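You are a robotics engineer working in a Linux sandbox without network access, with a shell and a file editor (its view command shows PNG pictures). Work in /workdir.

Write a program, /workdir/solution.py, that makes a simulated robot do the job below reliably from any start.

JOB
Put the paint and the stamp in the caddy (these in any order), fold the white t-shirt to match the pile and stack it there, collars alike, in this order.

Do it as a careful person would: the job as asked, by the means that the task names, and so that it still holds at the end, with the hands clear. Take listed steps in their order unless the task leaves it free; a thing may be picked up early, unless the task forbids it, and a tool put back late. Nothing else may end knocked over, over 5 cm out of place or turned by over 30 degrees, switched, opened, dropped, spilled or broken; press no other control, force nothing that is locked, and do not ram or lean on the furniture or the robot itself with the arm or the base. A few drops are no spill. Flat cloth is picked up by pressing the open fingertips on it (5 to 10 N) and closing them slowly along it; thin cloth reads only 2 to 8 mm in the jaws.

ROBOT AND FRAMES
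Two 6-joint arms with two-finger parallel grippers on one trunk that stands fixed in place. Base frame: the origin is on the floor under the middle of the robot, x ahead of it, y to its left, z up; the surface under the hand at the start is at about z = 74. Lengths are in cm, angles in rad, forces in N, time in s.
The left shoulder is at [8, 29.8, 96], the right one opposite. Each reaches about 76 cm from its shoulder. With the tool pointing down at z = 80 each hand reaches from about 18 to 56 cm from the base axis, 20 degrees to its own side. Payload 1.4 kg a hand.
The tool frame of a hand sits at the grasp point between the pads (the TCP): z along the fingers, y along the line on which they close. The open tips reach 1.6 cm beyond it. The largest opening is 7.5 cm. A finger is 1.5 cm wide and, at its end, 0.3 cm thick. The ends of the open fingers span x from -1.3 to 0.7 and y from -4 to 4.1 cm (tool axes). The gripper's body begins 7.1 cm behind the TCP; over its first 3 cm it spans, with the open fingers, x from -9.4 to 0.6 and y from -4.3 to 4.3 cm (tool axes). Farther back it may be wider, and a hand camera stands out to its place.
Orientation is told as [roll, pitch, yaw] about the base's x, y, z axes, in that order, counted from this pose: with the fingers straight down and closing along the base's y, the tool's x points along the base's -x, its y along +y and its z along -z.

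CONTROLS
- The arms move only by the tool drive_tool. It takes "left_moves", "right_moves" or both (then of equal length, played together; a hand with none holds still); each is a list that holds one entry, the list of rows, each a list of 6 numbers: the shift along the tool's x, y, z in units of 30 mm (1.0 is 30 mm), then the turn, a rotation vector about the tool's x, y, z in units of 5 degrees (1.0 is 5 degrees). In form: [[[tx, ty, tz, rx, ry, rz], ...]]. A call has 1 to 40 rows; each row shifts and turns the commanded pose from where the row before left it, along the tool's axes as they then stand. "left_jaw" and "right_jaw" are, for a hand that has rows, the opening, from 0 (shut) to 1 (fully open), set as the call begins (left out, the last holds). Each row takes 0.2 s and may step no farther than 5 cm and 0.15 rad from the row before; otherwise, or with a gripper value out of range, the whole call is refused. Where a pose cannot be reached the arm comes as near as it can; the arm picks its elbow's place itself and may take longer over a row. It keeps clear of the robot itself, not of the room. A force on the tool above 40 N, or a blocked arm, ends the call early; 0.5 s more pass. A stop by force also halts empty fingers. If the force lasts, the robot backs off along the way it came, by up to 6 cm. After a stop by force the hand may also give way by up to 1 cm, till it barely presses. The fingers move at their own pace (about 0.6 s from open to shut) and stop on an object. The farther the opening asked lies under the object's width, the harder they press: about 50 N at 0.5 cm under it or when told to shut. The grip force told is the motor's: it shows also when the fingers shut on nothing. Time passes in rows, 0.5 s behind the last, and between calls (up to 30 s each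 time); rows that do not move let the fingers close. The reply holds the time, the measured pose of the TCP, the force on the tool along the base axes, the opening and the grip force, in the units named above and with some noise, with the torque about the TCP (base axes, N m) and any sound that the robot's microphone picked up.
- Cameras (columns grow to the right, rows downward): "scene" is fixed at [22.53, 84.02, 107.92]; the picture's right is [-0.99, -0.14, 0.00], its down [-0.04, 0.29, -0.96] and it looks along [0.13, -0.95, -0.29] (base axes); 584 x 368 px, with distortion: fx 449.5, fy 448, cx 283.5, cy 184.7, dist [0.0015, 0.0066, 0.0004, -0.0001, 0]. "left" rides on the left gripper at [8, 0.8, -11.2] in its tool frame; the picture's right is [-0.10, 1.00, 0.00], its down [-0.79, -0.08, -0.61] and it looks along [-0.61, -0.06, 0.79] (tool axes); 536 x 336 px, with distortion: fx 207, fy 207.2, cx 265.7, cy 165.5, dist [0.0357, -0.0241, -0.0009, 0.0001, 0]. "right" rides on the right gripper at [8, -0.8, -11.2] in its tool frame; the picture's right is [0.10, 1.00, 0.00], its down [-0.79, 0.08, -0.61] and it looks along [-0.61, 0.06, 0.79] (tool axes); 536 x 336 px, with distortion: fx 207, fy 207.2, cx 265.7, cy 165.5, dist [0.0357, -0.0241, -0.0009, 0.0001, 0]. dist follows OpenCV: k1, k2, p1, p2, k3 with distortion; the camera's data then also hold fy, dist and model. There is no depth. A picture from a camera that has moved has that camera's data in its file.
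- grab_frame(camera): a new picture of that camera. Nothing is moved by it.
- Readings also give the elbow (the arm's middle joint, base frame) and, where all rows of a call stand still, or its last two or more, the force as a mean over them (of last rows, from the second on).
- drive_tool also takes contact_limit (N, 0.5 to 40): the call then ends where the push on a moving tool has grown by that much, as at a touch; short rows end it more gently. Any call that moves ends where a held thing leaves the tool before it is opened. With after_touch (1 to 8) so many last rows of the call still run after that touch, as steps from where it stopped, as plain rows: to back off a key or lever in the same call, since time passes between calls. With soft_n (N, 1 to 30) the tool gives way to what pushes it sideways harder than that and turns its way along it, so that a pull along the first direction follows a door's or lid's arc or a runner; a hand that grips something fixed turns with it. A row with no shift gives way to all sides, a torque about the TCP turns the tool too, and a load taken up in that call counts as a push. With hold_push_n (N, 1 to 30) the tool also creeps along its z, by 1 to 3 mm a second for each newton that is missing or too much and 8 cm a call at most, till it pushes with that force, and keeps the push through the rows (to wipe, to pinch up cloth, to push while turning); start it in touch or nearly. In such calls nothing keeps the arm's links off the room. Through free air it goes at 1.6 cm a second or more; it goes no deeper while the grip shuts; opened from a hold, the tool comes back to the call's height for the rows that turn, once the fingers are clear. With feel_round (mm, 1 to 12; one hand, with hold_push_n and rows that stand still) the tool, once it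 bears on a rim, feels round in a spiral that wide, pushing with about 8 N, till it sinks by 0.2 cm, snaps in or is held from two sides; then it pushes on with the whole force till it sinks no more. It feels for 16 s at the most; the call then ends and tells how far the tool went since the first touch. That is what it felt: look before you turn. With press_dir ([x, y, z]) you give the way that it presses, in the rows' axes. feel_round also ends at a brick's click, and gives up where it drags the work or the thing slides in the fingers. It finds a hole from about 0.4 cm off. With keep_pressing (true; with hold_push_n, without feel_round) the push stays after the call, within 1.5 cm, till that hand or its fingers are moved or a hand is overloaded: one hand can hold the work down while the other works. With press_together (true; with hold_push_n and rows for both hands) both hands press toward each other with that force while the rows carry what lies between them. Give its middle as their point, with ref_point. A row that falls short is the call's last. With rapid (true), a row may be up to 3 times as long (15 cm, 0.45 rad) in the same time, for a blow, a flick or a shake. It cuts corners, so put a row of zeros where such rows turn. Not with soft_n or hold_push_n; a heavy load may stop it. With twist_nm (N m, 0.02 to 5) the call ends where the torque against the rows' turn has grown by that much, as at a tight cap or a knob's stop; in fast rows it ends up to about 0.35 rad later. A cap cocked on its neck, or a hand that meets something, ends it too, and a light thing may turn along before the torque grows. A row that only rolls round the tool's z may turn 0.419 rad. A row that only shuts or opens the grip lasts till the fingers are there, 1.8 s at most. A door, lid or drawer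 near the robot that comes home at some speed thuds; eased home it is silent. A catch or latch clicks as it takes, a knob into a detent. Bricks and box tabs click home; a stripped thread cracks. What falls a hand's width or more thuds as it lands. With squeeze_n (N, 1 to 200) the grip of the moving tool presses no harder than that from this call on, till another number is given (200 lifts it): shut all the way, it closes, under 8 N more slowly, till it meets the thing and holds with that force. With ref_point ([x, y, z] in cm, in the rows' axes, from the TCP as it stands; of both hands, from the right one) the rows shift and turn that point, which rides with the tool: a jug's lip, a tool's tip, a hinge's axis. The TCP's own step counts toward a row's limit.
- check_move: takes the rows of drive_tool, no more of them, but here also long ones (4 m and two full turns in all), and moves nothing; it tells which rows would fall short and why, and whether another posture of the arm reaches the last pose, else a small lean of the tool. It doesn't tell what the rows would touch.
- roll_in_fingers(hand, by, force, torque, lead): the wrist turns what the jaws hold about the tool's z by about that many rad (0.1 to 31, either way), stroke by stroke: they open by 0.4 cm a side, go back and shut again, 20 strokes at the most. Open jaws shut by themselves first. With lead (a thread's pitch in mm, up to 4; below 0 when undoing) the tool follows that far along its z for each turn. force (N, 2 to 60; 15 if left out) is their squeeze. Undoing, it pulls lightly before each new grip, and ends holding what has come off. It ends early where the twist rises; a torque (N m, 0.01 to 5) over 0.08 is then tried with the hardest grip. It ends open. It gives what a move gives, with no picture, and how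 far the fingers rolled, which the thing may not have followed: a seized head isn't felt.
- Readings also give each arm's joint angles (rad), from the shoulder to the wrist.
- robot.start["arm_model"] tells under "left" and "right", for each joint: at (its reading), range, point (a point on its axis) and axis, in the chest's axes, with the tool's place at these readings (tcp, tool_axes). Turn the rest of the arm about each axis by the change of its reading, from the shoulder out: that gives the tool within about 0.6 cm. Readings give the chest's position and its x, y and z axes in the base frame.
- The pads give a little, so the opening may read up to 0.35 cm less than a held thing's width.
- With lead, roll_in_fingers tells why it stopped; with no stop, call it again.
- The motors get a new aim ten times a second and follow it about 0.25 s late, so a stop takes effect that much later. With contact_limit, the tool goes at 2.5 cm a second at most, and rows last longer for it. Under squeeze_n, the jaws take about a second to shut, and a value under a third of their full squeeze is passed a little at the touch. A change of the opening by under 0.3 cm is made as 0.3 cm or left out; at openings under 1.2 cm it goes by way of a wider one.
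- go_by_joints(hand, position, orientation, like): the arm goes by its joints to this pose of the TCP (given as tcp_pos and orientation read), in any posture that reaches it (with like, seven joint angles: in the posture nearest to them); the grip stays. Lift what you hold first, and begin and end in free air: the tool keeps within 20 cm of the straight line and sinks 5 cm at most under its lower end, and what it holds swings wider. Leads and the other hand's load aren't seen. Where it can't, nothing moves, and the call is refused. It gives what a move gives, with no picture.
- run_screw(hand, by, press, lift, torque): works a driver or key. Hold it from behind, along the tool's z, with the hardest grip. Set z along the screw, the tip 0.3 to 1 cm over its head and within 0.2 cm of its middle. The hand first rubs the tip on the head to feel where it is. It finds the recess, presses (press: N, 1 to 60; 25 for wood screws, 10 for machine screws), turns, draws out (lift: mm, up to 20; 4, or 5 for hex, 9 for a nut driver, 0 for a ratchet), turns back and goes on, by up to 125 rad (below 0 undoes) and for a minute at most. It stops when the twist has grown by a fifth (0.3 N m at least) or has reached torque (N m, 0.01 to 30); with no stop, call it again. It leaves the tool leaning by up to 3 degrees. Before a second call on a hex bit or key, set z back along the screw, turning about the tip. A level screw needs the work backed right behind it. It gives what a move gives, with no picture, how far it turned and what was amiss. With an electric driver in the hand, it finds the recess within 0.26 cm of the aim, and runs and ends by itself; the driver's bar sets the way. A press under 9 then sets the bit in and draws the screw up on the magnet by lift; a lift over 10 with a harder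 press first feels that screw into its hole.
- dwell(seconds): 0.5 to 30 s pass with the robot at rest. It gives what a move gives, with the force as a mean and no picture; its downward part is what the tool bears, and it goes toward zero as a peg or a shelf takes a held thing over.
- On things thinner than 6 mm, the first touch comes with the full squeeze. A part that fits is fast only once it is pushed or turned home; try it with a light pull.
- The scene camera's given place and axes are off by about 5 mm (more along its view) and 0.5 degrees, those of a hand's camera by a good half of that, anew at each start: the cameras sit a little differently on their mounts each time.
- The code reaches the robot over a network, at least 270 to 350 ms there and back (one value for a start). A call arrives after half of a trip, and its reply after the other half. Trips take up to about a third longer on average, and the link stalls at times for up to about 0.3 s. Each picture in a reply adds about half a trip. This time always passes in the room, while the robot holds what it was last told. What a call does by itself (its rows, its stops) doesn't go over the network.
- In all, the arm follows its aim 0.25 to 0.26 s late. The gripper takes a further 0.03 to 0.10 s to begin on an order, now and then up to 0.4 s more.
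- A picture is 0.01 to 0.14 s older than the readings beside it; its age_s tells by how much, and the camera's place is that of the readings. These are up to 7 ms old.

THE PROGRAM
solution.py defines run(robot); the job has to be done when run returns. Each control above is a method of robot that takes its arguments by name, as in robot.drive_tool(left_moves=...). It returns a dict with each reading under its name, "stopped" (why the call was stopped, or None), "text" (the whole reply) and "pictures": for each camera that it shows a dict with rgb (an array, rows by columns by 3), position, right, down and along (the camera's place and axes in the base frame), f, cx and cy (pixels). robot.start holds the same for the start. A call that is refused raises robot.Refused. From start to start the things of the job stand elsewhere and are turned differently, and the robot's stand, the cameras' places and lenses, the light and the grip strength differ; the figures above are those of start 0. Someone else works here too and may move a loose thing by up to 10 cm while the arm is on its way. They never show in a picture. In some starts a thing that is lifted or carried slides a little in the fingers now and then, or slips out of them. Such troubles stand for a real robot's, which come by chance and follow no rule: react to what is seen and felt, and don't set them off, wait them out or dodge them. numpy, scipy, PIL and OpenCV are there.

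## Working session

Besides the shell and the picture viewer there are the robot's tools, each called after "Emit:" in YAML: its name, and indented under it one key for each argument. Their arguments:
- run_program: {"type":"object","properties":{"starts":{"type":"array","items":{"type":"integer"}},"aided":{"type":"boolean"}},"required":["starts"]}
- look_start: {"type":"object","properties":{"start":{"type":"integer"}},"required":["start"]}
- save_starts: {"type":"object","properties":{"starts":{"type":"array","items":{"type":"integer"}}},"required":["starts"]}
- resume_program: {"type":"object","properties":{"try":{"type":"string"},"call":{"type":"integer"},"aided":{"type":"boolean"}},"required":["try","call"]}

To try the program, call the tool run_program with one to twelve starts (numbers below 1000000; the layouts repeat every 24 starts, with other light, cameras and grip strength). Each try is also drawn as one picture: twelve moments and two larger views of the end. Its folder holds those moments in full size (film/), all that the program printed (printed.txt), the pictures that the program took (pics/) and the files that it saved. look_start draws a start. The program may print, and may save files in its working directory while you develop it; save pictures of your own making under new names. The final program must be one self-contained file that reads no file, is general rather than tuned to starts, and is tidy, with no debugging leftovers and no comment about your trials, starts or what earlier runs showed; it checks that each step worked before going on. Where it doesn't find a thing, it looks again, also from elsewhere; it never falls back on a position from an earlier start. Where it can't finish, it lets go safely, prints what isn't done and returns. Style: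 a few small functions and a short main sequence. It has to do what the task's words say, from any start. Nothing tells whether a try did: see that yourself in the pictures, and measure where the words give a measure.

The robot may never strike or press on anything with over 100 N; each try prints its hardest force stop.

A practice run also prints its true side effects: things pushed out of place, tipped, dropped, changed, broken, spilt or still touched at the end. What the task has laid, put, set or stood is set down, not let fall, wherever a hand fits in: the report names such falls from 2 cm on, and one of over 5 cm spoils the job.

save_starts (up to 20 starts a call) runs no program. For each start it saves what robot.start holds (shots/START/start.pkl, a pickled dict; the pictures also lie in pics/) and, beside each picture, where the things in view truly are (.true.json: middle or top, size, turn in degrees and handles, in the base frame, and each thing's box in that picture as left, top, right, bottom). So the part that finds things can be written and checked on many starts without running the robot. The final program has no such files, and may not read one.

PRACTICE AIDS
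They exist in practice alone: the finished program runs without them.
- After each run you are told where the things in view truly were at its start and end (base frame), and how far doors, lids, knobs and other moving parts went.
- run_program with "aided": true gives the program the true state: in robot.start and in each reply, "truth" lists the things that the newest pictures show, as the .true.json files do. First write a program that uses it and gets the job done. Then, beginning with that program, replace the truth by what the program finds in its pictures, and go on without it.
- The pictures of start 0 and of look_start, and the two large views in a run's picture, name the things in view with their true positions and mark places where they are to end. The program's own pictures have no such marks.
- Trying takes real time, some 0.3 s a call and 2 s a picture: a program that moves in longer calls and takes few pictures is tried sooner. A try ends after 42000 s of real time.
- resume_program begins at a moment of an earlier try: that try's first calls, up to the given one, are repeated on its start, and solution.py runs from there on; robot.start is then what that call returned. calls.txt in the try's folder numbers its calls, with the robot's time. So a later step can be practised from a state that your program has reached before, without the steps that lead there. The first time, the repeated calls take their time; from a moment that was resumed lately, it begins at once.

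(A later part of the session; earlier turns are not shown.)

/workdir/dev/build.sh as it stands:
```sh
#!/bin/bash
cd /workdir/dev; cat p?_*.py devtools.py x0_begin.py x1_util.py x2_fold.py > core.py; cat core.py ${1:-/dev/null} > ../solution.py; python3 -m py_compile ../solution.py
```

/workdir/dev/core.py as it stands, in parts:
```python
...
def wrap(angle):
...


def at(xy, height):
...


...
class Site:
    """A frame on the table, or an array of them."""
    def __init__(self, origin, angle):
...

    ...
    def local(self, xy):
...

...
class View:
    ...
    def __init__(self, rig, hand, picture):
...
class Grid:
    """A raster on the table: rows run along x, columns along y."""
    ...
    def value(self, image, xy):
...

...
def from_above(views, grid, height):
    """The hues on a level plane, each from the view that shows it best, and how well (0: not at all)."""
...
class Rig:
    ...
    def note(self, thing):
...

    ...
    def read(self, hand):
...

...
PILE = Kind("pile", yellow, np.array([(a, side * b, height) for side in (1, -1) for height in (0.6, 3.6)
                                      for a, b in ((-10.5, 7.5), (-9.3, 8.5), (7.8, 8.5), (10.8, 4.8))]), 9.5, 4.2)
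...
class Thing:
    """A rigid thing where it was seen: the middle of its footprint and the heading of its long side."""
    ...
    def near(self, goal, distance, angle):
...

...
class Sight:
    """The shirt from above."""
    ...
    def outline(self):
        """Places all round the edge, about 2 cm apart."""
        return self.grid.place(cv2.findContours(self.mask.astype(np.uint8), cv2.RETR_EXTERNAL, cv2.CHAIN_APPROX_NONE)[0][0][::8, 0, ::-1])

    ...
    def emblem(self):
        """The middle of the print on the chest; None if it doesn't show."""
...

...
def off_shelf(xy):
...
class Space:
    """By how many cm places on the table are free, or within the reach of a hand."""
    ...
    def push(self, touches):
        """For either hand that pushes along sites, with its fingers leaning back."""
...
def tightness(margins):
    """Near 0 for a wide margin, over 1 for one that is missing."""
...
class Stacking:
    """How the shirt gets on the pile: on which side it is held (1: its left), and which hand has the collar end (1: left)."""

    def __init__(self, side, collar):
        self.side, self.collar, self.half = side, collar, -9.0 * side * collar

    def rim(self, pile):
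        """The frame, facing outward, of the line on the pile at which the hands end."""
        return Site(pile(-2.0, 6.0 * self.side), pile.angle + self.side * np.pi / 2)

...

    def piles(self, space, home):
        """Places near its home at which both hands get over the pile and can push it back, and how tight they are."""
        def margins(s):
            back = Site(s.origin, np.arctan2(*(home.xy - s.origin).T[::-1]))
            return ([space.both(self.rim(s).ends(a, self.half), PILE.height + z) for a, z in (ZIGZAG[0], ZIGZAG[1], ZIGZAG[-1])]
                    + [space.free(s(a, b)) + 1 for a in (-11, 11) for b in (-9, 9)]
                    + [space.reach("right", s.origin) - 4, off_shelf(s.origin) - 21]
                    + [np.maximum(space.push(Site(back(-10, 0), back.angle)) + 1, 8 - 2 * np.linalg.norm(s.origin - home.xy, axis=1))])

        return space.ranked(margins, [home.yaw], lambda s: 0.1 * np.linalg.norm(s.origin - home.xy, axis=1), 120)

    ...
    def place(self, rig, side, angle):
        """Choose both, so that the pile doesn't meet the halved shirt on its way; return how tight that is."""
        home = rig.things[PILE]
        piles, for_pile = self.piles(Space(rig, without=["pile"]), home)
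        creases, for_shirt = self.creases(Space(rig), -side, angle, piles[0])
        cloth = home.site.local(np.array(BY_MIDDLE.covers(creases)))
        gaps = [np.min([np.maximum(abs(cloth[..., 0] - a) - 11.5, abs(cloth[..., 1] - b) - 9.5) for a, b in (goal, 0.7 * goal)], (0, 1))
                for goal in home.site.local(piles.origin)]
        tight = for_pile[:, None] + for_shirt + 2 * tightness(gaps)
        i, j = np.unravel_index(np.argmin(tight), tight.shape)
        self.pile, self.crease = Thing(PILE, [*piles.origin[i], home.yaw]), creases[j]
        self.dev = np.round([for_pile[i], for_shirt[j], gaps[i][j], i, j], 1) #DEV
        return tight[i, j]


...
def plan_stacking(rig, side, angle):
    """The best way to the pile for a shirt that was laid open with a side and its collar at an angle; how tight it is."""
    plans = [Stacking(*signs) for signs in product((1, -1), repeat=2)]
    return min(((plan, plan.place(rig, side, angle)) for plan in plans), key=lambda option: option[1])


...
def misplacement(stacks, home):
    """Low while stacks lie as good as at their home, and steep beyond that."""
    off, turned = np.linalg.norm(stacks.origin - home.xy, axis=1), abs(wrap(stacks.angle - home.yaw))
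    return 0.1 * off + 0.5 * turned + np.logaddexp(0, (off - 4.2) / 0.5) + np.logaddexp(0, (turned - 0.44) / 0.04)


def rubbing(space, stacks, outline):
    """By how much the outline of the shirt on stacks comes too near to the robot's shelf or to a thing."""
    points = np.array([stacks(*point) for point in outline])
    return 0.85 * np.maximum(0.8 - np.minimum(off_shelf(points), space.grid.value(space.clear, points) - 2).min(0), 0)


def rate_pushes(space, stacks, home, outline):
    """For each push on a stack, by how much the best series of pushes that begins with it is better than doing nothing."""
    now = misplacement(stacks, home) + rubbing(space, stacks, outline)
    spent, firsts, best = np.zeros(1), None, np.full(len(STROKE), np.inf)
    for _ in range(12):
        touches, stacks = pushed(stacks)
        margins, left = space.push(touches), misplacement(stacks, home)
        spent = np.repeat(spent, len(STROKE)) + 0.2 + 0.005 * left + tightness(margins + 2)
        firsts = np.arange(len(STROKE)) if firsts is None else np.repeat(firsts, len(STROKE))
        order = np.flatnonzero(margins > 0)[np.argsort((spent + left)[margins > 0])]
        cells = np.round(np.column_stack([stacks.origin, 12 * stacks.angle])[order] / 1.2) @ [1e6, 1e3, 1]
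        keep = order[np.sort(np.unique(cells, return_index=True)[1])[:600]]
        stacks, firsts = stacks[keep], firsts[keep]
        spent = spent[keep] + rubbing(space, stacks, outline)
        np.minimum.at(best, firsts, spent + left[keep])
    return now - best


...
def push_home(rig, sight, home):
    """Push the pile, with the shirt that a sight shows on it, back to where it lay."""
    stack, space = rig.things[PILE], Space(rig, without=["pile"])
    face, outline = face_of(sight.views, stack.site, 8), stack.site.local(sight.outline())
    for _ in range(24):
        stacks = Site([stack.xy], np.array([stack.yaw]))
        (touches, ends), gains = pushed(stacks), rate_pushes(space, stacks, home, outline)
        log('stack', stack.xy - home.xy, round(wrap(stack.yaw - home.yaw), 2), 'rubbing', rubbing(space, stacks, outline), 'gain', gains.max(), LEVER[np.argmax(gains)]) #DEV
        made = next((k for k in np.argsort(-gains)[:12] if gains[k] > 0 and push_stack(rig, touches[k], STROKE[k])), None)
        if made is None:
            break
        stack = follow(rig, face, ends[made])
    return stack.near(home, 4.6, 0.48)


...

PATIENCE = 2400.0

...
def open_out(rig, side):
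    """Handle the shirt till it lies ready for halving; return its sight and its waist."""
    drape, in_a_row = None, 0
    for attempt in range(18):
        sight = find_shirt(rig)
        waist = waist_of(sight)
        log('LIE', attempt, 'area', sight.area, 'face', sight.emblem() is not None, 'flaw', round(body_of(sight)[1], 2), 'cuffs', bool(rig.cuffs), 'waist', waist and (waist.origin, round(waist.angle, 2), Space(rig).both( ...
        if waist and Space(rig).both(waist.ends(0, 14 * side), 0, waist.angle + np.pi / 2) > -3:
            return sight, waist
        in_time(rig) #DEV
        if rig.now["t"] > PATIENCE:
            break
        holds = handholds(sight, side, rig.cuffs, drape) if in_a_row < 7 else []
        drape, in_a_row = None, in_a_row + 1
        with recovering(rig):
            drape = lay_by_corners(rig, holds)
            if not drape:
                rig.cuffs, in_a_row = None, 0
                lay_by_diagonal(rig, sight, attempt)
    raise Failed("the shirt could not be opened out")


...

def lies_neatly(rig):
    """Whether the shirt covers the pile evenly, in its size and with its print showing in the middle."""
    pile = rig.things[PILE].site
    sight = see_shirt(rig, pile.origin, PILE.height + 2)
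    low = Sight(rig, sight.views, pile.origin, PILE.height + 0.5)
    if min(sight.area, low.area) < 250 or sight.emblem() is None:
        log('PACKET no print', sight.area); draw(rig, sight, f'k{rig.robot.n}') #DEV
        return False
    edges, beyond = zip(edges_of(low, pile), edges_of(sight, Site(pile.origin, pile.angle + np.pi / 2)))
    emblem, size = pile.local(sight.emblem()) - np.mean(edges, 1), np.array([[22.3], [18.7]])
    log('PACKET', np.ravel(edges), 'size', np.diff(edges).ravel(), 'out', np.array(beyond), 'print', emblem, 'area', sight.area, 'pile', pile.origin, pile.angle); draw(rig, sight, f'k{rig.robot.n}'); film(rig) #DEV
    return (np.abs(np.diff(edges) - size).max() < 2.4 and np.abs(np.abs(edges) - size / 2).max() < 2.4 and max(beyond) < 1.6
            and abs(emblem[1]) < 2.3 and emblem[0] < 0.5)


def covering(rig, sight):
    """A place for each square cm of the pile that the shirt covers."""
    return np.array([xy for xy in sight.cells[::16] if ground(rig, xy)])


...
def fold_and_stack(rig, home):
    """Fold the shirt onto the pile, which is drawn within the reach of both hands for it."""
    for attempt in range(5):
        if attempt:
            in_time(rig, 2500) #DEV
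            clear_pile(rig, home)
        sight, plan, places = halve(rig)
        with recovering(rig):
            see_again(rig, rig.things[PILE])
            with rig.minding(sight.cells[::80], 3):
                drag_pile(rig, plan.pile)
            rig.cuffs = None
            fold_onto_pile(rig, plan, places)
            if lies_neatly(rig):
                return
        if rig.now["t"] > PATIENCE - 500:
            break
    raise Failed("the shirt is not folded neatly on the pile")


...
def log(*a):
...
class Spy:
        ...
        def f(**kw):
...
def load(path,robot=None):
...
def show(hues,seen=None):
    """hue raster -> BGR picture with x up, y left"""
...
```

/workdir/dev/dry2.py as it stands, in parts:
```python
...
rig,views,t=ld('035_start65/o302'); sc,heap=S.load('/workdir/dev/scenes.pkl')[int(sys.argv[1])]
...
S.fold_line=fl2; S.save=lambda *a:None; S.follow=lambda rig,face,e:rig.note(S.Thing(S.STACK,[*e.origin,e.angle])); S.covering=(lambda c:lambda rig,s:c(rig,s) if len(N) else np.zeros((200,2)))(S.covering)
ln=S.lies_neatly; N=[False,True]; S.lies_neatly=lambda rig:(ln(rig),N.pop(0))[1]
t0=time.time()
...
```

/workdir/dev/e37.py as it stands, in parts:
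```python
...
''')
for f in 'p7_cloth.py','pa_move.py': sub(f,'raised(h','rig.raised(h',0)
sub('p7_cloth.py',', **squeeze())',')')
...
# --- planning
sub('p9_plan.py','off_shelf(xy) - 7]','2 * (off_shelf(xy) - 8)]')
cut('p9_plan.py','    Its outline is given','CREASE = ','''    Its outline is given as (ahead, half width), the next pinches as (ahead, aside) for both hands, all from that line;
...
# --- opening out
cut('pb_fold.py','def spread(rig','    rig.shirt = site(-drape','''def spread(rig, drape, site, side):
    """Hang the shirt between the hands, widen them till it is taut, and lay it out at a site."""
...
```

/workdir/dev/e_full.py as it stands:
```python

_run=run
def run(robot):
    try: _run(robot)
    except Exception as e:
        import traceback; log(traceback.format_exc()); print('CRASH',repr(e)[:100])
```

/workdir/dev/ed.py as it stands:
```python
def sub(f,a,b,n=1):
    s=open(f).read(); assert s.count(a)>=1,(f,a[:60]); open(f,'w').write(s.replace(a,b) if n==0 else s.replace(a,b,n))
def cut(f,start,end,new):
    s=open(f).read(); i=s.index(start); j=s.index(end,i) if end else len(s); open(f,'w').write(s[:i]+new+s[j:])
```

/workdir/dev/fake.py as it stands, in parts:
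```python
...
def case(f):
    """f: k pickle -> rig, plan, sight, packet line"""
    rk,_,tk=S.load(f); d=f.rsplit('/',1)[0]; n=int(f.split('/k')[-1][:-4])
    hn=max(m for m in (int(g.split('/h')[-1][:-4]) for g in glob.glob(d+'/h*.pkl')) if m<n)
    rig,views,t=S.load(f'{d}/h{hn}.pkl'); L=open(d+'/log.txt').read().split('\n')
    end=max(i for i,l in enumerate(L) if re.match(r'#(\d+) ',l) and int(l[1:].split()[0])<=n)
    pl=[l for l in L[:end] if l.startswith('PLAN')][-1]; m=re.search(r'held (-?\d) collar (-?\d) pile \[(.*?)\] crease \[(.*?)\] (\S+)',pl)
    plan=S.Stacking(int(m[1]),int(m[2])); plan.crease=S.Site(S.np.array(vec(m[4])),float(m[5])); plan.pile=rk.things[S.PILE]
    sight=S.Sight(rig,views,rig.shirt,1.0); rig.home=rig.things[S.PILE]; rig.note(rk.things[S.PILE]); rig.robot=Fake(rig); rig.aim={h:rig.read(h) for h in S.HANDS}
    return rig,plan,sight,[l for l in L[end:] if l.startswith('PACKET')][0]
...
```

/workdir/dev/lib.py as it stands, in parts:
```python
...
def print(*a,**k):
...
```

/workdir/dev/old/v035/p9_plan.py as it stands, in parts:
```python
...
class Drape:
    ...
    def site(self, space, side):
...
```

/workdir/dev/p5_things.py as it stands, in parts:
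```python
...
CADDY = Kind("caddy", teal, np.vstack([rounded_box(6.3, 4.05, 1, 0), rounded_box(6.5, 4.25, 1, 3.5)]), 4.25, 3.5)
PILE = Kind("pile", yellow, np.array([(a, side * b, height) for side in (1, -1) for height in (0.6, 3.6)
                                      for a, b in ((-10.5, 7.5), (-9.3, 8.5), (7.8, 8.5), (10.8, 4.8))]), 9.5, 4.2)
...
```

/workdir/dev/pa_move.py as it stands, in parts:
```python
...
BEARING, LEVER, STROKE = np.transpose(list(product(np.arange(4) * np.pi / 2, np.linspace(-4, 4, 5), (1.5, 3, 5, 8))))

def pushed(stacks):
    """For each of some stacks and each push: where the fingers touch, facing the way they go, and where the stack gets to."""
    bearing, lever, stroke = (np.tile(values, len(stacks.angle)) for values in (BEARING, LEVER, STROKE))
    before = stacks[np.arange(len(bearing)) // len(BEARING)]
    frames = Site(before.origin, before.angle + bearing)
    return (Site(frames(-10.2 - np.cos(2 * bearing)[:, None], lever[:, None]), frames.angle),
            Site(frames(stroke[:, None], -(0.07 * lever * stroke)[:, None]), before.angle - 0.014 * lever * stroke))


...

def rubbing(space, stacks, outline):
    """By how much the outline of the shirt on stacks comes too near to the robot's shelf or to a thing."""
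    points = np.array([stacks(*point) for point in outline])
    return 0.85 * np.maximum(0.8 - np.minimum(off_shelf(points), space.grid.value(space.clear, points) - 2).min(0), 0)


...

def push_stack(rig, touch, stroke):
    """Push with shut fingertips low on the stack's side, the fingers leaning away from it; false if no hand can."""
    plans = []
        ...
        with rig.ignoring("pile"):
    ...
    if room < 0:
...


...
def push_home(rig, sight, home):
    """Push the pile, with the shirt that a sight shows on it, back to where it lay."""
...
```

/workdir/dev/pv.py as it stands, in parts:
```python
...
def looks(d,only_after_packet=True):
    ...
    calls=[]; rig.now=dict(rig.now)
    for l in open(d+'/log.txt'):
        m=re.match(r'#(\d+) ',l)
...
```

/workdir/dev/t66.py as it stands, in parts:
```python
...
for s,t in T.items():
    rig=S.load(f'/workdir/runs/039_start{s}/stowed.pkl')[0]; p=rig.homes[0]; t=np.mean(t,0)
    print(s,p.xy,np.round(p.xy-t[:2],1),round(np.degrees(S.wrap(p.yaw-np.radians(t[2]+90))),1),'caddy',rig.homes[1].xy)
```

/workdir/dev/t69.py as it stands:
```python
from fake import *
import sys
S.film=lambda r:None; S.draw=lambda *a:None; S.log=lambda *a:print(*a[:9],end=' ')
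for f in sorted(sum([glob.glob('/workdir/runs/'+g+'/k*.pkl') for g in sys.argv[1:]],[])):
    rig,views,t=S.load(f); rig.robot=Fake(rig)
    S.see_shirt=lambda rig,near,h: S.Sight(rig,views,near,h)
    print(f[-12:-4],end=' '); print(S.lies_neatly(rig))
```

```bash
cd /workdir/dev; cat > t73.py <<'E'
from pv import *
import sys
R={}
for d in sorted(glob.glob('/workdir/runs/03[789]_*')+glob.glob('/workdir/runs/040_*')):
    try: rig=S.load(d+'/stowed.pkl')[0]
    except Exception as e: continue
    L=[l for l in open(d+'/log.txt',errors='ignore') if l.startswith('see_again (') and 'TRUE [(' in l]
    if not L: continue
    T=eval(L[0].split('TRUE ')[1]); T=[t for t in T if t[0][2]>76]
    if not T: continue
    h=rig.things[S.PILE]; m=eval(L[0].split(' TRUE')[0][10:].replace('array','np.array').replace('np.np','np'))
    e=lambda yaw:round(float(np.degrees(S.wrap(yaw-np.radians(T[0][1])))))
    R.setdefault(int(d.split('start')[1])%24,[]).append(f"home {np.round(h.xy-T[0][0][:2],1)} {e(h.yaw)} again {np.round(m[0]-T[0][0][:2],1)} {e(np.radians(m[1]))}")
for k in sorted(R): print(k,' | '.join(R[k]))
A=[]
for d in sorted(glob.glob('/workdir/runs/039_*')+glob.glob('/workdir/runs/040_*')):
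    for l in open(d+'/log.txt',errors='ignore'):
        if l.startswith('see_again (') and 'TRUE [(' in l:
            T=[t for t in eval(l.split('TRUE ')[1]) if t[0][2]>76]; m=eval(l.split(' TRUE')[0][10:].replace('array','np.array').replace('np.np','np'))
            if T and m[0][0]>30 and m[0][1]>-42: A.append([*(m[0]-T[0][0][:2]),np.degrees(S.wrap(4*np.radians(m[1]-T[0][1])))/4])
A=np.array(A); print(len(A),np.median(A,0),A.std(0))
E
python3 t73.py; sed -n 40,158p p5_things.py
```

```text
0 home [-0.4  0.2] 2 again [-0.5  0.2] 1
1 home [-0.1  0.2] 2 again [-0.3  0.3] 2
2 home [-0.5  0.7] 0 again [-0.7  0.4] 3 | home [-0.7  0.7] 0 again [-0.5  0.4] 4 | home [-0.6  0.9] 0 again [-0.5  0.5] 3
3 home [-0.7 -1.2] 0 again [-0.2 -0.9] 4 | home [-0.1 -0.9] 4 again [-0.  -0.9] 4 | home [-0.2 -0.9] 4 again [-0.1 -0.9] 4
4 home [-0.8  0.6] 0 again [-0.7  0.6] 0
5 home [ 0.4 -0.6] 5 again [ 0.3 -0.5] 5 | home [-0.2 -1. ] 0 again [ 0.4 -0.6] 5 | home [ 0.3 -0.2] 4 again [ 0.3 -0.6] 6
6 home [-0.5  0.4] 4 again [-0.4  0.3] 3 | home [-0.5  0.5] 2 again [-0.3  0.3] 3
7 home [-0.  -0.5] -3 again [ 0.2 -0.6] -3 | home [-0.1 -0.6] -1 again [-0.1 -0.7] 0 | home [-0.1 -0.4] 0 again [-0.1 -0.4] 1
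8 home [-0.2 -0. ] 1 again [-0.3 -0.1] 1 | home [-0.3 -0.3] 1 again [-0.3 -0.3] 1
9 home [-0.2  0. ] 1 again [-0.1  0. ] 1 | home [-0.2 -0. ] 1 again [-0.1 -0. ] 0
10 home [-0.2  0.2] 4 again [-0.2  0.2] 3 | home [-0.2  0.3] 4 again [-0.2  0.3] 3
11 home [-0.2  0.1] 1 again [-0.1 -0. ] 0 | home [0.  0.2] 2 again [-0.   0.2] 2
12 home [-0.4 -0.3] -2 again [-0.4 -0.4] -2 | home [-0.5 -0.4] -2 again [-0.5 -0.4] -2 | home [-0.7 -0.3] -1 again [-0.6 -0.3] -2
13 home [-0. -0.] 2 again [-0.2  0.2] 1 | home [-0.1  0.1] 2 again [-0.4  0.3] 1
14 home [-0.1  0.4] 2 again [-0.3  0.5] 1 | home [-0.2  0.4] 1 again [-0.7  0.8] -3
15 home [-0.5  0.6] 2 again [-0.3  0.5] 1
18 home [-0.2  0.1] -9 again [-0.6 -0.5] -1 | home [ 0.1 -0.5] -2 again [-0.2 -0.5] -1 | home [-0.5 -0.5] 0 again [-0.4 -0.4] -1
19 home [-0.3 -0.1] 1 again [-0.2 -0.1] 0
20 home [-0.2  0.1] 1 again [-0.2  0.4] 2 | home [-0.2  0.2] 2 again [-0.1  0.3] 3
21 home [0.4 0.4] 0 again [0.7 0.8] -4 | home [0.4 0.6] -3 again [ 0.3 -0.2] 3 | home [0.2 0. ] 4 again [0.4 0.3] 0
22 home [ 0.1 -0.3] 5 again [0.2 0. ] 4 | home [0.2 0.1] 4 again [ 0.4 -0.2] 6 | home [ 0.2 -0.3] 6 again [ 0.2 -0.3] 6
23 home [-0.1  0.1] 3 again [-0.2  0. ] 3
130 [-0.94 -0.18  0.  ] [ 2.07  0.8  10.17]
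        points = self.kind.hull
        if self.lying:
            points = (points - 3.1 * UP) @ turn([0, -np.pi / 2, 0]) + self.kind.radius * UP
        return points @ turn(-UP * self.yaw) + at(self.xy, 0)

    def near(self, goal, distance, angle):
        return np.linalg.norm(self.xy - goal.xy) < distance and abs(wrap(self.yaw - goal.yaw)) < angle

    def posts(self):
        """Upright cylinders (x, y, radius, height) that stand for it as an obstacle."""
        kind = self.kind
        if not kind.loose:
            length, width = np.abs(kind.hull[:, :2]).max(0) - 2
            posts = [(a, b, 2.1, kind.height) for a in np.linspace(-length, length, 5) for b in (-width, 0, width)]
        elif self.lying:
            posts = [(a, 0, kind.radius if a < 2 else 0.8, 2 * kind.radius) for a in (-1.4, 1.4, kind.height - 3.9)]
        else:
            posts = [(0, 0, kind.radius, kind.height)]
        return np.array([(*self.site(a, b), r, h) for a, b, r, h in posts])


def coloured(view, kind):
    """The pixels that may show a kind: the print on the pile and the stamp's red rubber don't count."""
    hues = view.hues()
    mask = kind.colour(hues) * view.clear
    if kind.loose:
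        mask = mask * (cv2.blur(1.0 * yellow(hues), (25, 25)) < 0.2)
    if kind is PAINT:
        labels = cv2.connectedComponents(mask)[1]
        rims = cv2.dilate(labels.astype(np.uint16), np.ones((9, 9))) * (labels == 0)
        wood, rim = (np.bincount(rims.ravel(), w.ravel(), labels.max() + 1) for w in (wooden(hues), rims > 0))
        mask = mask * (wood < 0.25 * rim + 1)[labels]
    return mask


def likely_place(views, kind, table):
    """Where most views show the colour of a kind, with little of it round about."""
    grid, height, votes, count = table.grid, min(0.6 * kind.height, 4.5), 0.0, 0.3
    for view in views:
        eye = view.camera()[0]
        behind = eye[:2] + (grid.xy - eye[:2]) * (eye[2] - TABLE) / (eye[2] - TABLE - height)
        on_table = grid.value(table.inside, behind) > 0.5
        votes = votes + on_table * view.sample(coloured(view, kind), grid.points(height))
        count = count + on_table * view.sample(view.clear, grid.points(height))
    near, round_about = (cv2.GaussianBlur(votes / count, (0, 0), k * kind.radius / grid.cell) for k in (0.6, 2.5))
    score = near - round_about
    return grid.place(np.unravel_index(np.argmax(score), score.shape)) if score.max() > 0.08 else None


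def tangents(view, kind, xy):
    """Directions in the picture and how far the thing near xy reaches along them, where its edge is in sight."""
    hues, mask = view.hues(), coloured(view, kind)
    reach = 4.5 if kind.loose else kind.radius
    near = np.column_stack(view.pixels(turned_shape((reach, 0), (reach, min(kind.height, 6))) + at(xy, 0)))
    if np.abs(near).max() >= 999:
        return None
    region = cv2.fillConvexPoly(np.zeros_like(mask), cv2.convexHull(near.astype(np.int32)), 1) > 0
    labels = cv2.connectedComponents(mask)[1]
    within = np.bincount(labels[region], minlength=labels.max() + 1) * (np.arange(labels.max() + 1) > 0)
    keep = (within > max(6, 0.02 * within.max())) & (within > (0.5 if kind.loose else 0) * np.bincount(labels.ravel()))
    pixels = np.argwhere(keep[labels])[:, ::-1]
    if not len(pixels):
        return None
    hidden = (view.clear == 0) | (hues[..., 2] < -1.9) | (white(hues) & (kind is PILE))
    hidden = cv2.dilate(hidden.astype(np.uint8), np.ones((7, 7))) > 0
    corners = cv2.convexHull(pixels.astype(np.int32))[:, 0]
    directions = way(np.arange(24) * np.pi / 12).T
    ends = corners[np.argmax(corners @ directions.T, 0)]
    seen = ~hidden[ends[:, 1], ends[:, 0]]
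    return (directions[seen], (ends * directions).sum(1)[seen] + 0.5) if seen.sum() >= 5 else None


def pile_print(views, xy):
    """The middle of the print on the pile's top shirt, which lies toward the end without the collar; or None."""
    grid = Grid(xy - 20, xy + 20, 0.25)
    hues, seen = from_above(views, grid, PILE.height)
    spots = printed(grid, hues, largest(grid.closed(yellow(hues) & (seen > 0), 2)) & (seen > 0) & ~white(hues))
    return spots.mean(0) if len(spots) * grid.cell ** 2 > 4 else None


def find(views, kind, table, expected=None):
    """The place at which a kind's hull fits its outline in the views best; None if it isn't in sight."""
    xy = expected.xy if expected else likely_place(views, kind, table)
    sights = [(v, v.camera(), tangents(v, kind, xy)) for v in views] if xy is not None else []
    sights = [s for s in sights if s[2] is not None]
    if not sights:
        return None

    def misfit(place, lying):
        """The outline may be that of the upper part alone, as the caddy hides the foot of what stands in it."""
        hull, upper, gaps = Thing(kind, place, lying).hull(), kind.hull[:, 2] >= 3.5 * kind.loose, []
        for view, camera, (directions, ends) in sights:
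            beyond = np.column_stack(view.pixels(hull, camera, float)) @ directions.T - ends
            whole, part = beyond.max(0), beyond[upper].max(0)
            gaps.append(np.where(abs(whole) < abs(part), whole, part) * min(np.linalg.norm(hull[0] - camera[0]), 30) / 207)
        return np.concatenate(gaps + [0.02 * (place[:2] - xy)])

    starts = [(0.0, False)] + [(yaw, kind.loose) for yaw in np.arange(1, 9) * np.pi / 4]
    mark = pile_print(views, xy) if kind is PILE and not expected else None
    found = []
    for yaw, lying in [(expected.yaw, False)] if expected else starts:
        fit = least_squares(misfit, [*xy, yaw], args=(lying,), loss="soft_l1", f_scale=0.2, max_nfev=25, ftol=1e-3)
        thing = Thing(kind, fit.x, lying)
        thing.misfit = np.mean(np.minimum(np.abs(fit.fun), 1.5)) + 0.08 * lying
        if kind is PILE and not expected and (mark is None or thing.site.local(mark)[0] > -1):
            thing.misfit += 1
        found.append(thing)
    return min(found, key=lambda thing: thing.misfit)


class Table:
    """The table top as far as it was seen: how far inside its edge each place lies."""

    def __init__(self, views):
        self.grid = Grid((-15, -90), (90, 65), 0.5)
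        points = self.grid.points()
        for_it, seen = (sum(v.sample(v.clear * test(v.hues()), points) for v in views) for test in (bare, lambda hues: hues[..., 2] > -1.8))
        top = convex(largest(self.grid.opened(for_it > 0.7 * seen + 0.1, 2.5)))
        self.inside = -self.grid.distance(np.pad(top[1:-1, 1:-1], 1))
```

```bash
cd /workdir/dev; python3 - <<'E'
from ed import *
sub('pa_move.py','np.logaddexp(0, (off - 4.2) / 0.5) + np.logaddexp(0, (turned - 0.44) / 0.04)','np.logaddexp(0, (off - 4.4) / 0.3) + np.logaddexp(0, (turned - 0.4) / 0.04)')
sub('pa_move.py','return 0.85 * np.maximum(0.8 -','return 1.5 * np.maximum(0.6 -')
sub('pa_move.py','''    """For each push on a stack, by how much the best series of pushes that begins with it is better than doing nothing."""
    now = misplacement(stacks, home) + rubbing(space, stacks, outline)''','''    """For each push on a stack, by how much the best series of pushes that begins with it is better than doing nothing.

    A shirt that already rubs on something won't follow a push well, so there the gain has to be greater.
    """
    now = misplacement(stacks, home) + 0.85 * rubbing(space, stacks, outline)''')
sub('pa_move.py','stack.near(home, 4.6, 0.48)','stack.near(home, 4.8, 0.48)')
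sub('p8_shirt.py','about 2 cm apart','about 1 cm apart'); sub('p8_shirt.py','[::8, 0, ::-1]','[::4, 0, ::-1]')
sub('p9_plan.py','''    def __init__(self, side, collar):
        self.side, self.collar, self.half = side, collar, -9.0 * side * collar
''','''    def __init__(self, side, collar, home):
        self.side, self.collar, self.half, self.home = side, collar, -9.0 * side * collar, home
        # Where the pile's end lies under the robot's shelf, the shirt has to stay a little short of it.
        self.ahead = -0.4 if off_shelf(home.site(-10, 0)) < 0 else -2.0
''')
sub('p9_plan.py','pile(-2.0, 6.0 * self.side)','pile(self.ahead, 6.0 * self.side)')
sub('p9_plan.py','''    def piles(self, space, home):
        """Places near its home at which both hands get over the pile and can push it back, and how tight they are."""
''','''    def piles(self, space):
        """Places near its home at which both hands get over the pile and can push it back, and how tight they are."""
        home = self.home

''')
sub('p9_plan.py','''        home = rig.things[PILE]
        piles, for_pile = self.piles(Space(rig, without=["pile"]), home)''','''        home = self.home
        piles, for_pile = self.piles(Space(rig, without=["pile"]))''')
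sub('p9_plan.py','Stacking(*signs) for','Stacking(*signs, rig.things[PILE]) for')
sub('pb_fold.py','PATIENCE = 2400.0','PATIENCE = 3300.0')
sub('pb_fold.py','for attempt in range(18):','for attempt in range(30):')
sub('pb_fold.py','''def lies_neatly(rig):
    """Whether the shirt covers the pile evenly, in its size and with its print showing in the middle."""''','''def lies_neatly(rig, spare):
    """Whether the shirt covers the pile evenly, in its size and with its print showing in the middle, with some cm to spare."""''')
cut('pb_fold.py','    return (np.abs(np.diff(edges) - size).max() < 2.4','\n\ndef covering','''    off = max(np.abs(np.diff(edges) - size).max(), np.abs(np.abs(edges) - size / 2).max(), abs(emblem[1]))
    return off < 2.45 - spare and max(beyond) < 1.55 - spare and emblem[0] < 0.5
''')
sub('pb_fold.py','if lies_neatly(rig):','if lies_neatly(rig, 0.15 if rig.now["t"] < PATIENCE / 2 else 0.0):')
sub('pb_fold.py','''    for attempt in range(5):
        if attempt:''','''    for attempt in range(7):
        if attempt:''')
E
sed -n '/^def lies_neatly/,/^def covering/p' pb_fold.py | cut -c1-170; sed -i 's/S.Stacking(int(m\[1\]),int(m\[2\]))/S.Stacking(int(m[1]),int(m[2]),rig.things[S.PILE])/' fake.py; sed -i 's/ln(rig),N.pop/ln(rig,sp),N.pop/; s/S.lies_neatly=lambda rig:/S.lies_neatly=lambda rig,sp:/' dry2.py; sed -i 's/S.lies_neatly(rig)/S.lies_neatly(rig,0.15)/' t69.py; ./build.sh e_full.py; python3 t69.py '040_*'
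cat > t74.py <<'E'
from core import *
import glob,sys,os
T=[]
for d in sorted(glob.glob('/workdir/runs/'+sys.argv[1])):
    L=open(d+'/log.txt',errors='ignore').read().split('\n'); F=[i for i,l in enumerate(L) if l.startswith('follow')]
    if not F: continue
    v=[float(x) for x in L[F[-1]].split('[')[1].split(']')[0].split()]; site=Site(np.array(v[1:3]),v[3])
    n=int(next(l for l in L[F[-1]::-1] if l.startswith('#')).split()[0][1:])
    ks=sorted(glob.glob(d+'/k*.pkl'),key=lambda f:int(f.split('/k')[-1][:-4])); rig,v0,t=load(ks[-1]); col=[]
    v1=[load(f) for f in (f'{d}/v/{k:03d}.pkl' for k in range(n-2,n+3)) if os.path.exists(f)]
    for s,views in ((rig.things[PILE].site,v0),(site,v1)):
        g=Grid((-15,-13),(15,13),0.1); g.xy=s(g.xy[...,:1],g.xy[...,1:])
        if not views: col.append(np.zeros((301,261,3),'u1')); continue
        col.append(show(*from_above(views,g,PILE.height+2)))
    cv2.putText(col[0],d[-3:],(3,14),0,.5,(0,0,255)); T.append(np.vstack(col))
T+=[T[0]*0]*(-len(T)%6); cv2.imwrite('v.png',np.vstack([np.hstack(T[i:i+6]) for i in range(0,len(T),6)]))
E
ls ../runs/040_start170/v | tail -3; python3 t74.py '040_*'
```

```text
def lies_neatly(rig, spare):
    """Whether the shirt covers the pile evenly, in its size and with its print showing in the middle, with some cm to spare."""
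    pile = rig.things[PILE].site
    sight = see_shirt(rig, pile.origin, PILE.height + 2)
    low = Sight(rig, sight.views, pile.origin, PILE.height + 0.5)
    if min(sight.area, low.area) < 250 or sight.emblem() is None:
        log('PACKET no print', sight.area); draw(rig, sight, f'k{rig.robot.n}') #DEV
        return False
    edges, beyond = zip(edges_of(low, pile), edges_of(sight, Site(pile.origin, pile.angle + np.pi / 2)))
    emblem, size = pile.local(sight.emblem()) - np.mean(edges, 1), np.array([[22.3], [18.7]])
    log('PACKET', np.ravel(edges), 'size', np.diff(edges).ravel(), 'out', np.array(beyond), 'print', emblem, 'area', sight.area, 'pile', pile.origin, pile.angle); draw(ri
    off = max(np.abs(np.diff(edges) - size).max(), np.abs(np.abs(edges) - size / 2).max(), abs(emblem[1]))
    return off < 2.45 - spare and max(beyond) < 1.55 - spare and emblem[0] < 0.5


def covering(rig, sight):
170/k273 PACKET [-10.51  11.18  -9.47   8.96] size [21.7  18.43] out [0.88 0.75] print [-1.74  0.51] area True
171/k373 PACKET [-11.45   9.57  -9.21   9.6 ] size [21.02 18.81] out [1.6 0.3] print [-0.91 -0.09] area False
173/k292 PACKET [-11.09   9.8   -9.26  10.65] size [20.89 19.91] out [1.45 1.19] print [-1.36 -0.5 ] area False
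174/k298 PACKET [-10.47  10.24  -8.86   9.08] size [20.71 17.94] out [0.91 1.03] print [-1.94 -0.14] area True
175/k392 PACKET [-11.49  10.09  -8.86   9.62] size [21.58 18.48] out [1.25 1.02] print [-1.83  0.21] area True
178/k254 PACKET [-10.04  10.54  -9.67   8.04] size [20.58 17.71] out [1.7  0.96] print [-1.49  0.82] area False
178/k452 PACKET [-10.63  10.24  -8.88   9.57] size [20.87 18.45] out [1.53 1.01] print [-0.92 -0.31] area False
180/k365 PACKET [-10.44  10.5   -9.42   9.59] size [20.94 19.01] out [1.19 0.48] print [-2.03 -0.25] area True
182/k317 PACKET [-10.92  11.13  -8.8    9.85] size [22.04 18.65] out [0.68 0.58] print [-1.38 -0.42] area True
186/k280 PACKET [-11.64   9.75  -9.22  10.85] size [21.38 20.07] out [0.74 1.32] print [-1.78  0.66] area True
188/k321 PACKET [-10.54  11.17  -9.36   9.4 ] size [21.71 18.76] out [0.77 0.79] print [-1.75  0.02] area True
189/k373 PACKET [-11.68  10.4   -8.65   9.94] size [22.08 18.59] out [0.93 1.21] print [-1.58 -0.38] area True
190/k542 PACKET [-11.    10.31  -9.03  10.56] size [21.31 19.58] out [1.17 1.56] print [-2.1  -0.36] area False
341.pkl
343.pkl
345.pkl
```

View /workdir/dev/v.png

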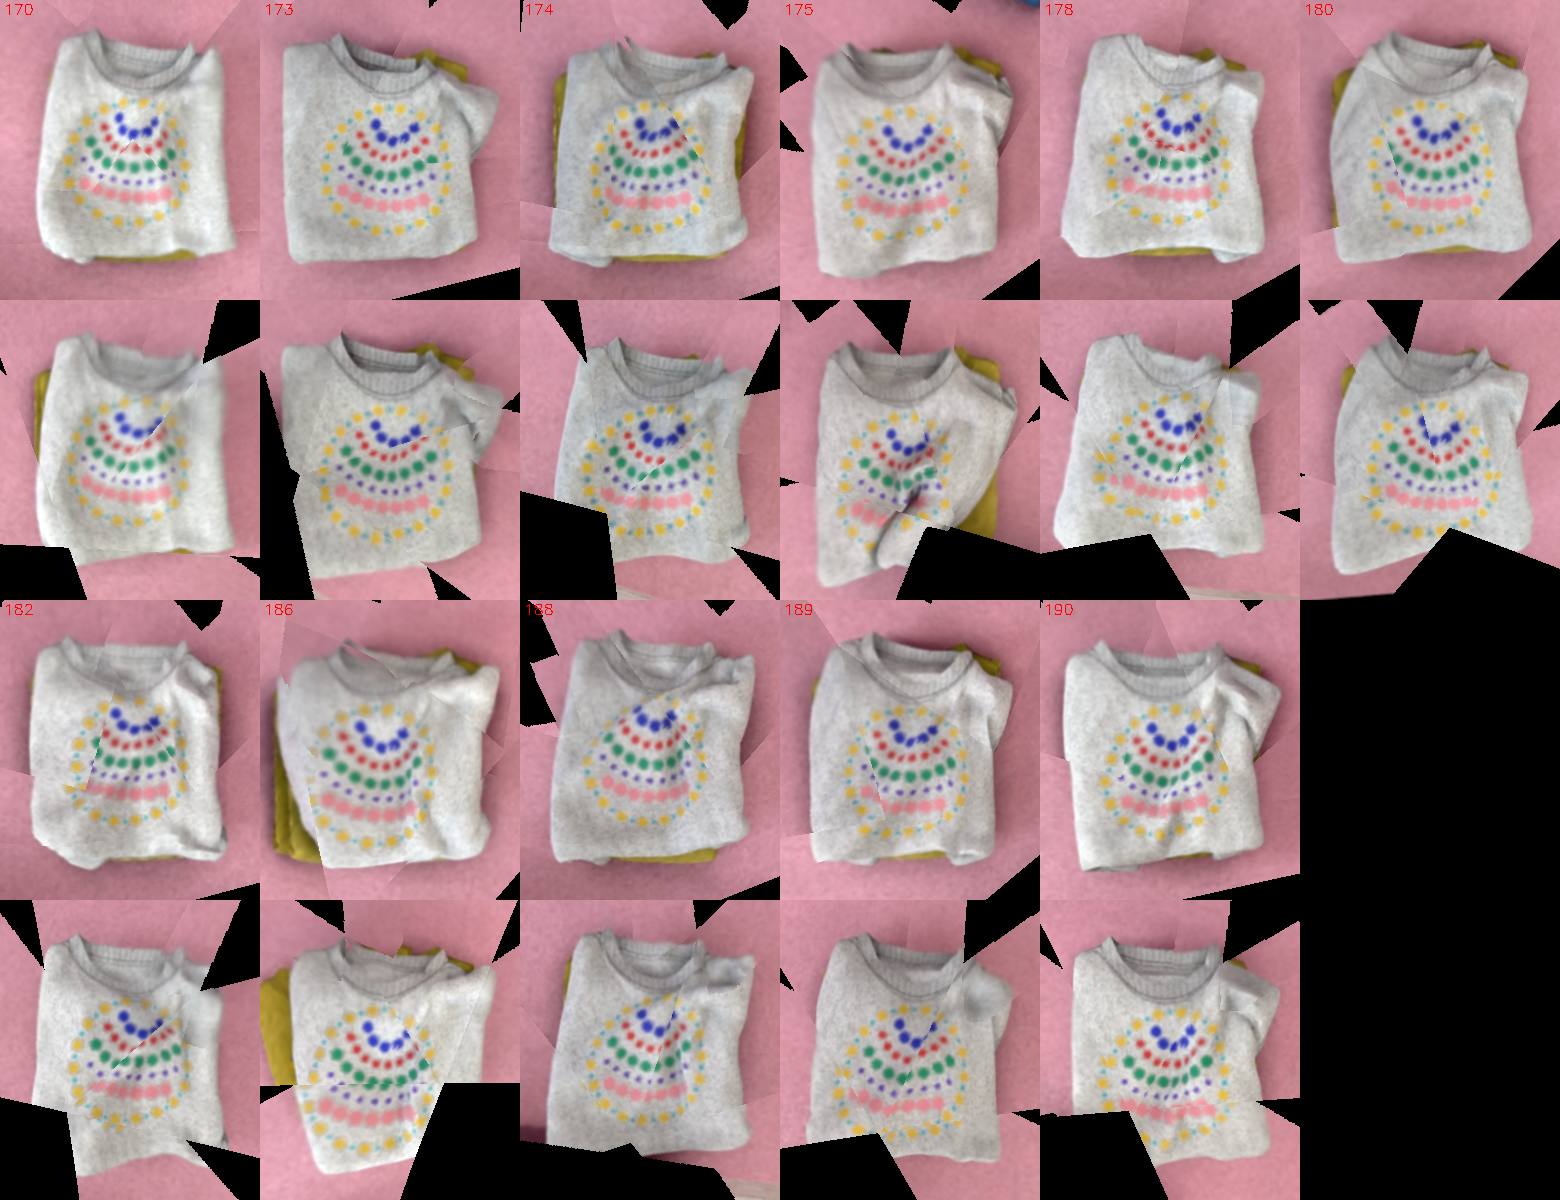

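```bash
cd /workdir/dev; python3 - <<'E'
from ed import *
sub('pa_move.py','''def pushed(stacks):''','''def pushed(stacks, strokes=STROKE):''')
sub('pa_move.py','for values in (BEARING, LEVER, STROKE))','for values in (BEARING, LEVER, strokes))')
cut('pa_move.py','def rubbing(space','def push_stack','''def rubbing(space, stacks, outline, stroke=0.0):
    """By how much the outline of the shirt on stacks is too near to the robot's shelf or to a thing, for a push of some length."""
    points = np.array([stacks(*point) for point in outline])
    gaps = np.minimum(off_shelf(points), space.grid.value(space.clear, points) - 2).min(0)
    return 1.5 * np.maximum(0.4 + 0.2 * stroke - gaps, 0)


def rate_pushes(space, stacks, home, outline):
    """For each push on a stack, by how much the best series of pushes that begins with it is better than doing nothing."""
    now = misplacement(stacks, home) + rubbing(space, stacks, outline, 1.0)
    spent, firsts, best = np.zeros(1), None, np.full(len(STROKE), np.inf)
    for _ in range(12):
        (touches, stacks), midway = pushed(stacks), pushed(stacks, np.where(STROKE > 4, STROKE / 2, STROKE))[1]
        margins, left = space.push(touches), misplacement(stacks, home)
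        spent = np.repeat(spent, len(STROKE)) + 0.2 + 0.005 * left + tightness(margins + 2)
        firsts = np.arange(len(STROKE)) if firsts is None else np.repeat(firsts, len(STROKE))
        order = np.flatnonzero(margins > 0)[np.argsort((spent + left)[margins > 0])]
        cells = np.round(np.column_stack([stacks.origin, 12 * stacks.angle])[order] / 1.2) @ [1e6, 1e3, 1]
        keep = order[np.sort(np.unique(cells, return_index=True)[1])[:600]]
        stacks, firsts, strokes = stacks[keep], firsts[keep], STROKE[keep % len(STROKE)]
        spent = spent[keep] + np.maximum(*[rubbing(space, s, outline, strokes) for s in (stacks, midway[keep])])
        np.minimum.at(best, firsts, spent + left[keep])
    return now - best


''')
E
cat > t72.py <<'E'
from pv import *
import sys,time
S.log=lambda *a:None
for d,shift in [(('040_start171',0),('039_start147',0),('040_start173',0),('039_start149',0)),(('040_start175',1.6),('039_start151',1.6),('040_start189',0),('040_start186',0))][int(sys.argv[1])]:
    rng=np.random.default_rng(1); d='/workdir/runs/'+d
    ks=sorted(glob.glob(d+'/k*.pkl'),key=lambda f:int(f.split('/k')[-1][:-4]))
    rig,vs,_=S.load(ks[-1]); home=rig.homes[0]; p0=rig.things[S.PILE]; sight=S.Sight(rig,vs,p0.xy,S.PILE.height+2); o=sight.outline()+shift*p0.site.ahead; sight.outline=lambda:o; outline=p0.site.local(o)
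    res=[]; t0=time.time(); N=0
    for trial in range(4):
        rig.note(p0); state=dict(n=0,last=p0,rub=9); space=S.Space(rig,without=['pile'])
        def follow(rig,face,e):
            a=state['last']; L=np.linalg.norm(e.origin-a.xy); state['n']+=1
            t=S.Thing(S.STACK,[*(e.origin+rng.normal(0,0.2+0.05*L,2)),e.angle+rng.normal(0,0.02+0.008*L)]); state['last']=t
            for s in np.linspace(0,1,9):
                m=S.Site(a.xy+s*(t.xy-a.xy),a.yaw+s*(t.yaw-a.yaw)); state['rub']=min(state['rub'],S.off_shelf(np.array([m(*p) for p in outline])).min())
            return t
        S.follow=follow; S.push_stack=lambda *a:True; ok=S.push_home(rig,sight,home); t=state['last']; N+=state['n']+1
        res.append(f"n{state['n']} off {np.linalg.norm(t.xy-home.xy):.1f} t {S.wrap(t.yaw-home.yaw):.2f} gap {S.off_shelf(np.array([t.site(*p) for p in outline])).min():.1f}/{state['rub']:.1f}")
    print(d[-3:],' | '.join(res),round((time.time()-t0)/N,2),flush=True)
E
./build.sh e_full.py; (python3 t72.py 0 > /tmp/a1 & python3 t72.py 1 > /tmp/a2; wait); cat /tmp/a1 /tmp/a2
```

```text
171 n7 off 3.1 t -0.35 gap 1.7/1.4 | n8 off 3.7 t -0.15 gap 1.1/1.1 | n7 off 3.2 t -0.32 gap 1.3/1.3 | n8 off 2.5 t -0.30 gap 0.7/0.7 0.41
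147 n6 off 1.3 t -0.31 gap 1.1/1.1 | n6 off 2.0 t -0.10 gap 0.7/0.7 | n5 off 2.4 t -0.25 gap 1.7/1.7 | n5 off 2.6 t -0.29 gap 2.3/2.3 0.41
173 n8 off 4.2 t 0.40 gap 0.2/0.2 | n8 off 4.2 t 0.38 gap 0.1/0.1 | n10 off 4.4 t 0.32 gap -0.2/-0.2 | n10 off 4.9 t 0.32 gap 0.3/0.2 0.47
149 n9 off 3.5 t 0.33 gap 1.3/1.3 | n9 off 3.9 t 0.36 gap 1.7/1.7 | n10 off 4.1 t 0.23 gap 1.2/1.2 | n10 off 3.7 t 0.30 gap 1.3/1.3 0.47
175 n4 off 4.1 t 0.11 gap -0.1/-0.1 | n6 off 4.3 t 0.09 gap 0.0/-0.1 | n6 off 4.0 t -0.03 gap -0.0/-0.0 | n6 off 4.5 t -0.05 gap 0.5/0.4 0.42
151 n4 off 4.3 t -0.00 gap 0.4/0.3 | n6 off 4.4 t -0.01 gap 0.3/0.2 | n5 off 4.6 t -0.14 gap 0.5/0.5 | n6 off 4.0 t -0.07 gap -0.1/-0.2 0.43
189 n6 off 1.0 t -0.07 gap 7.6/2.0 | n5 off 3.7 t -0.24 gap 7.3/1.4 | n6 off 0.6 t -0.24 gap 6.5/2.7 | n7 off 0.9 t -0.30 gap 5.9/3.3 0.45
186 n2 off 0.5 t 0.09 gap 18.0/9.0 | n2 off 0.4 t 0.11 gap 18.6/9.0 | n2 off 0.6 t -0.02 gap 17.8/9.0 | n2 off 0.4 t 0.12 gap 18.1/9.0 0.47
```

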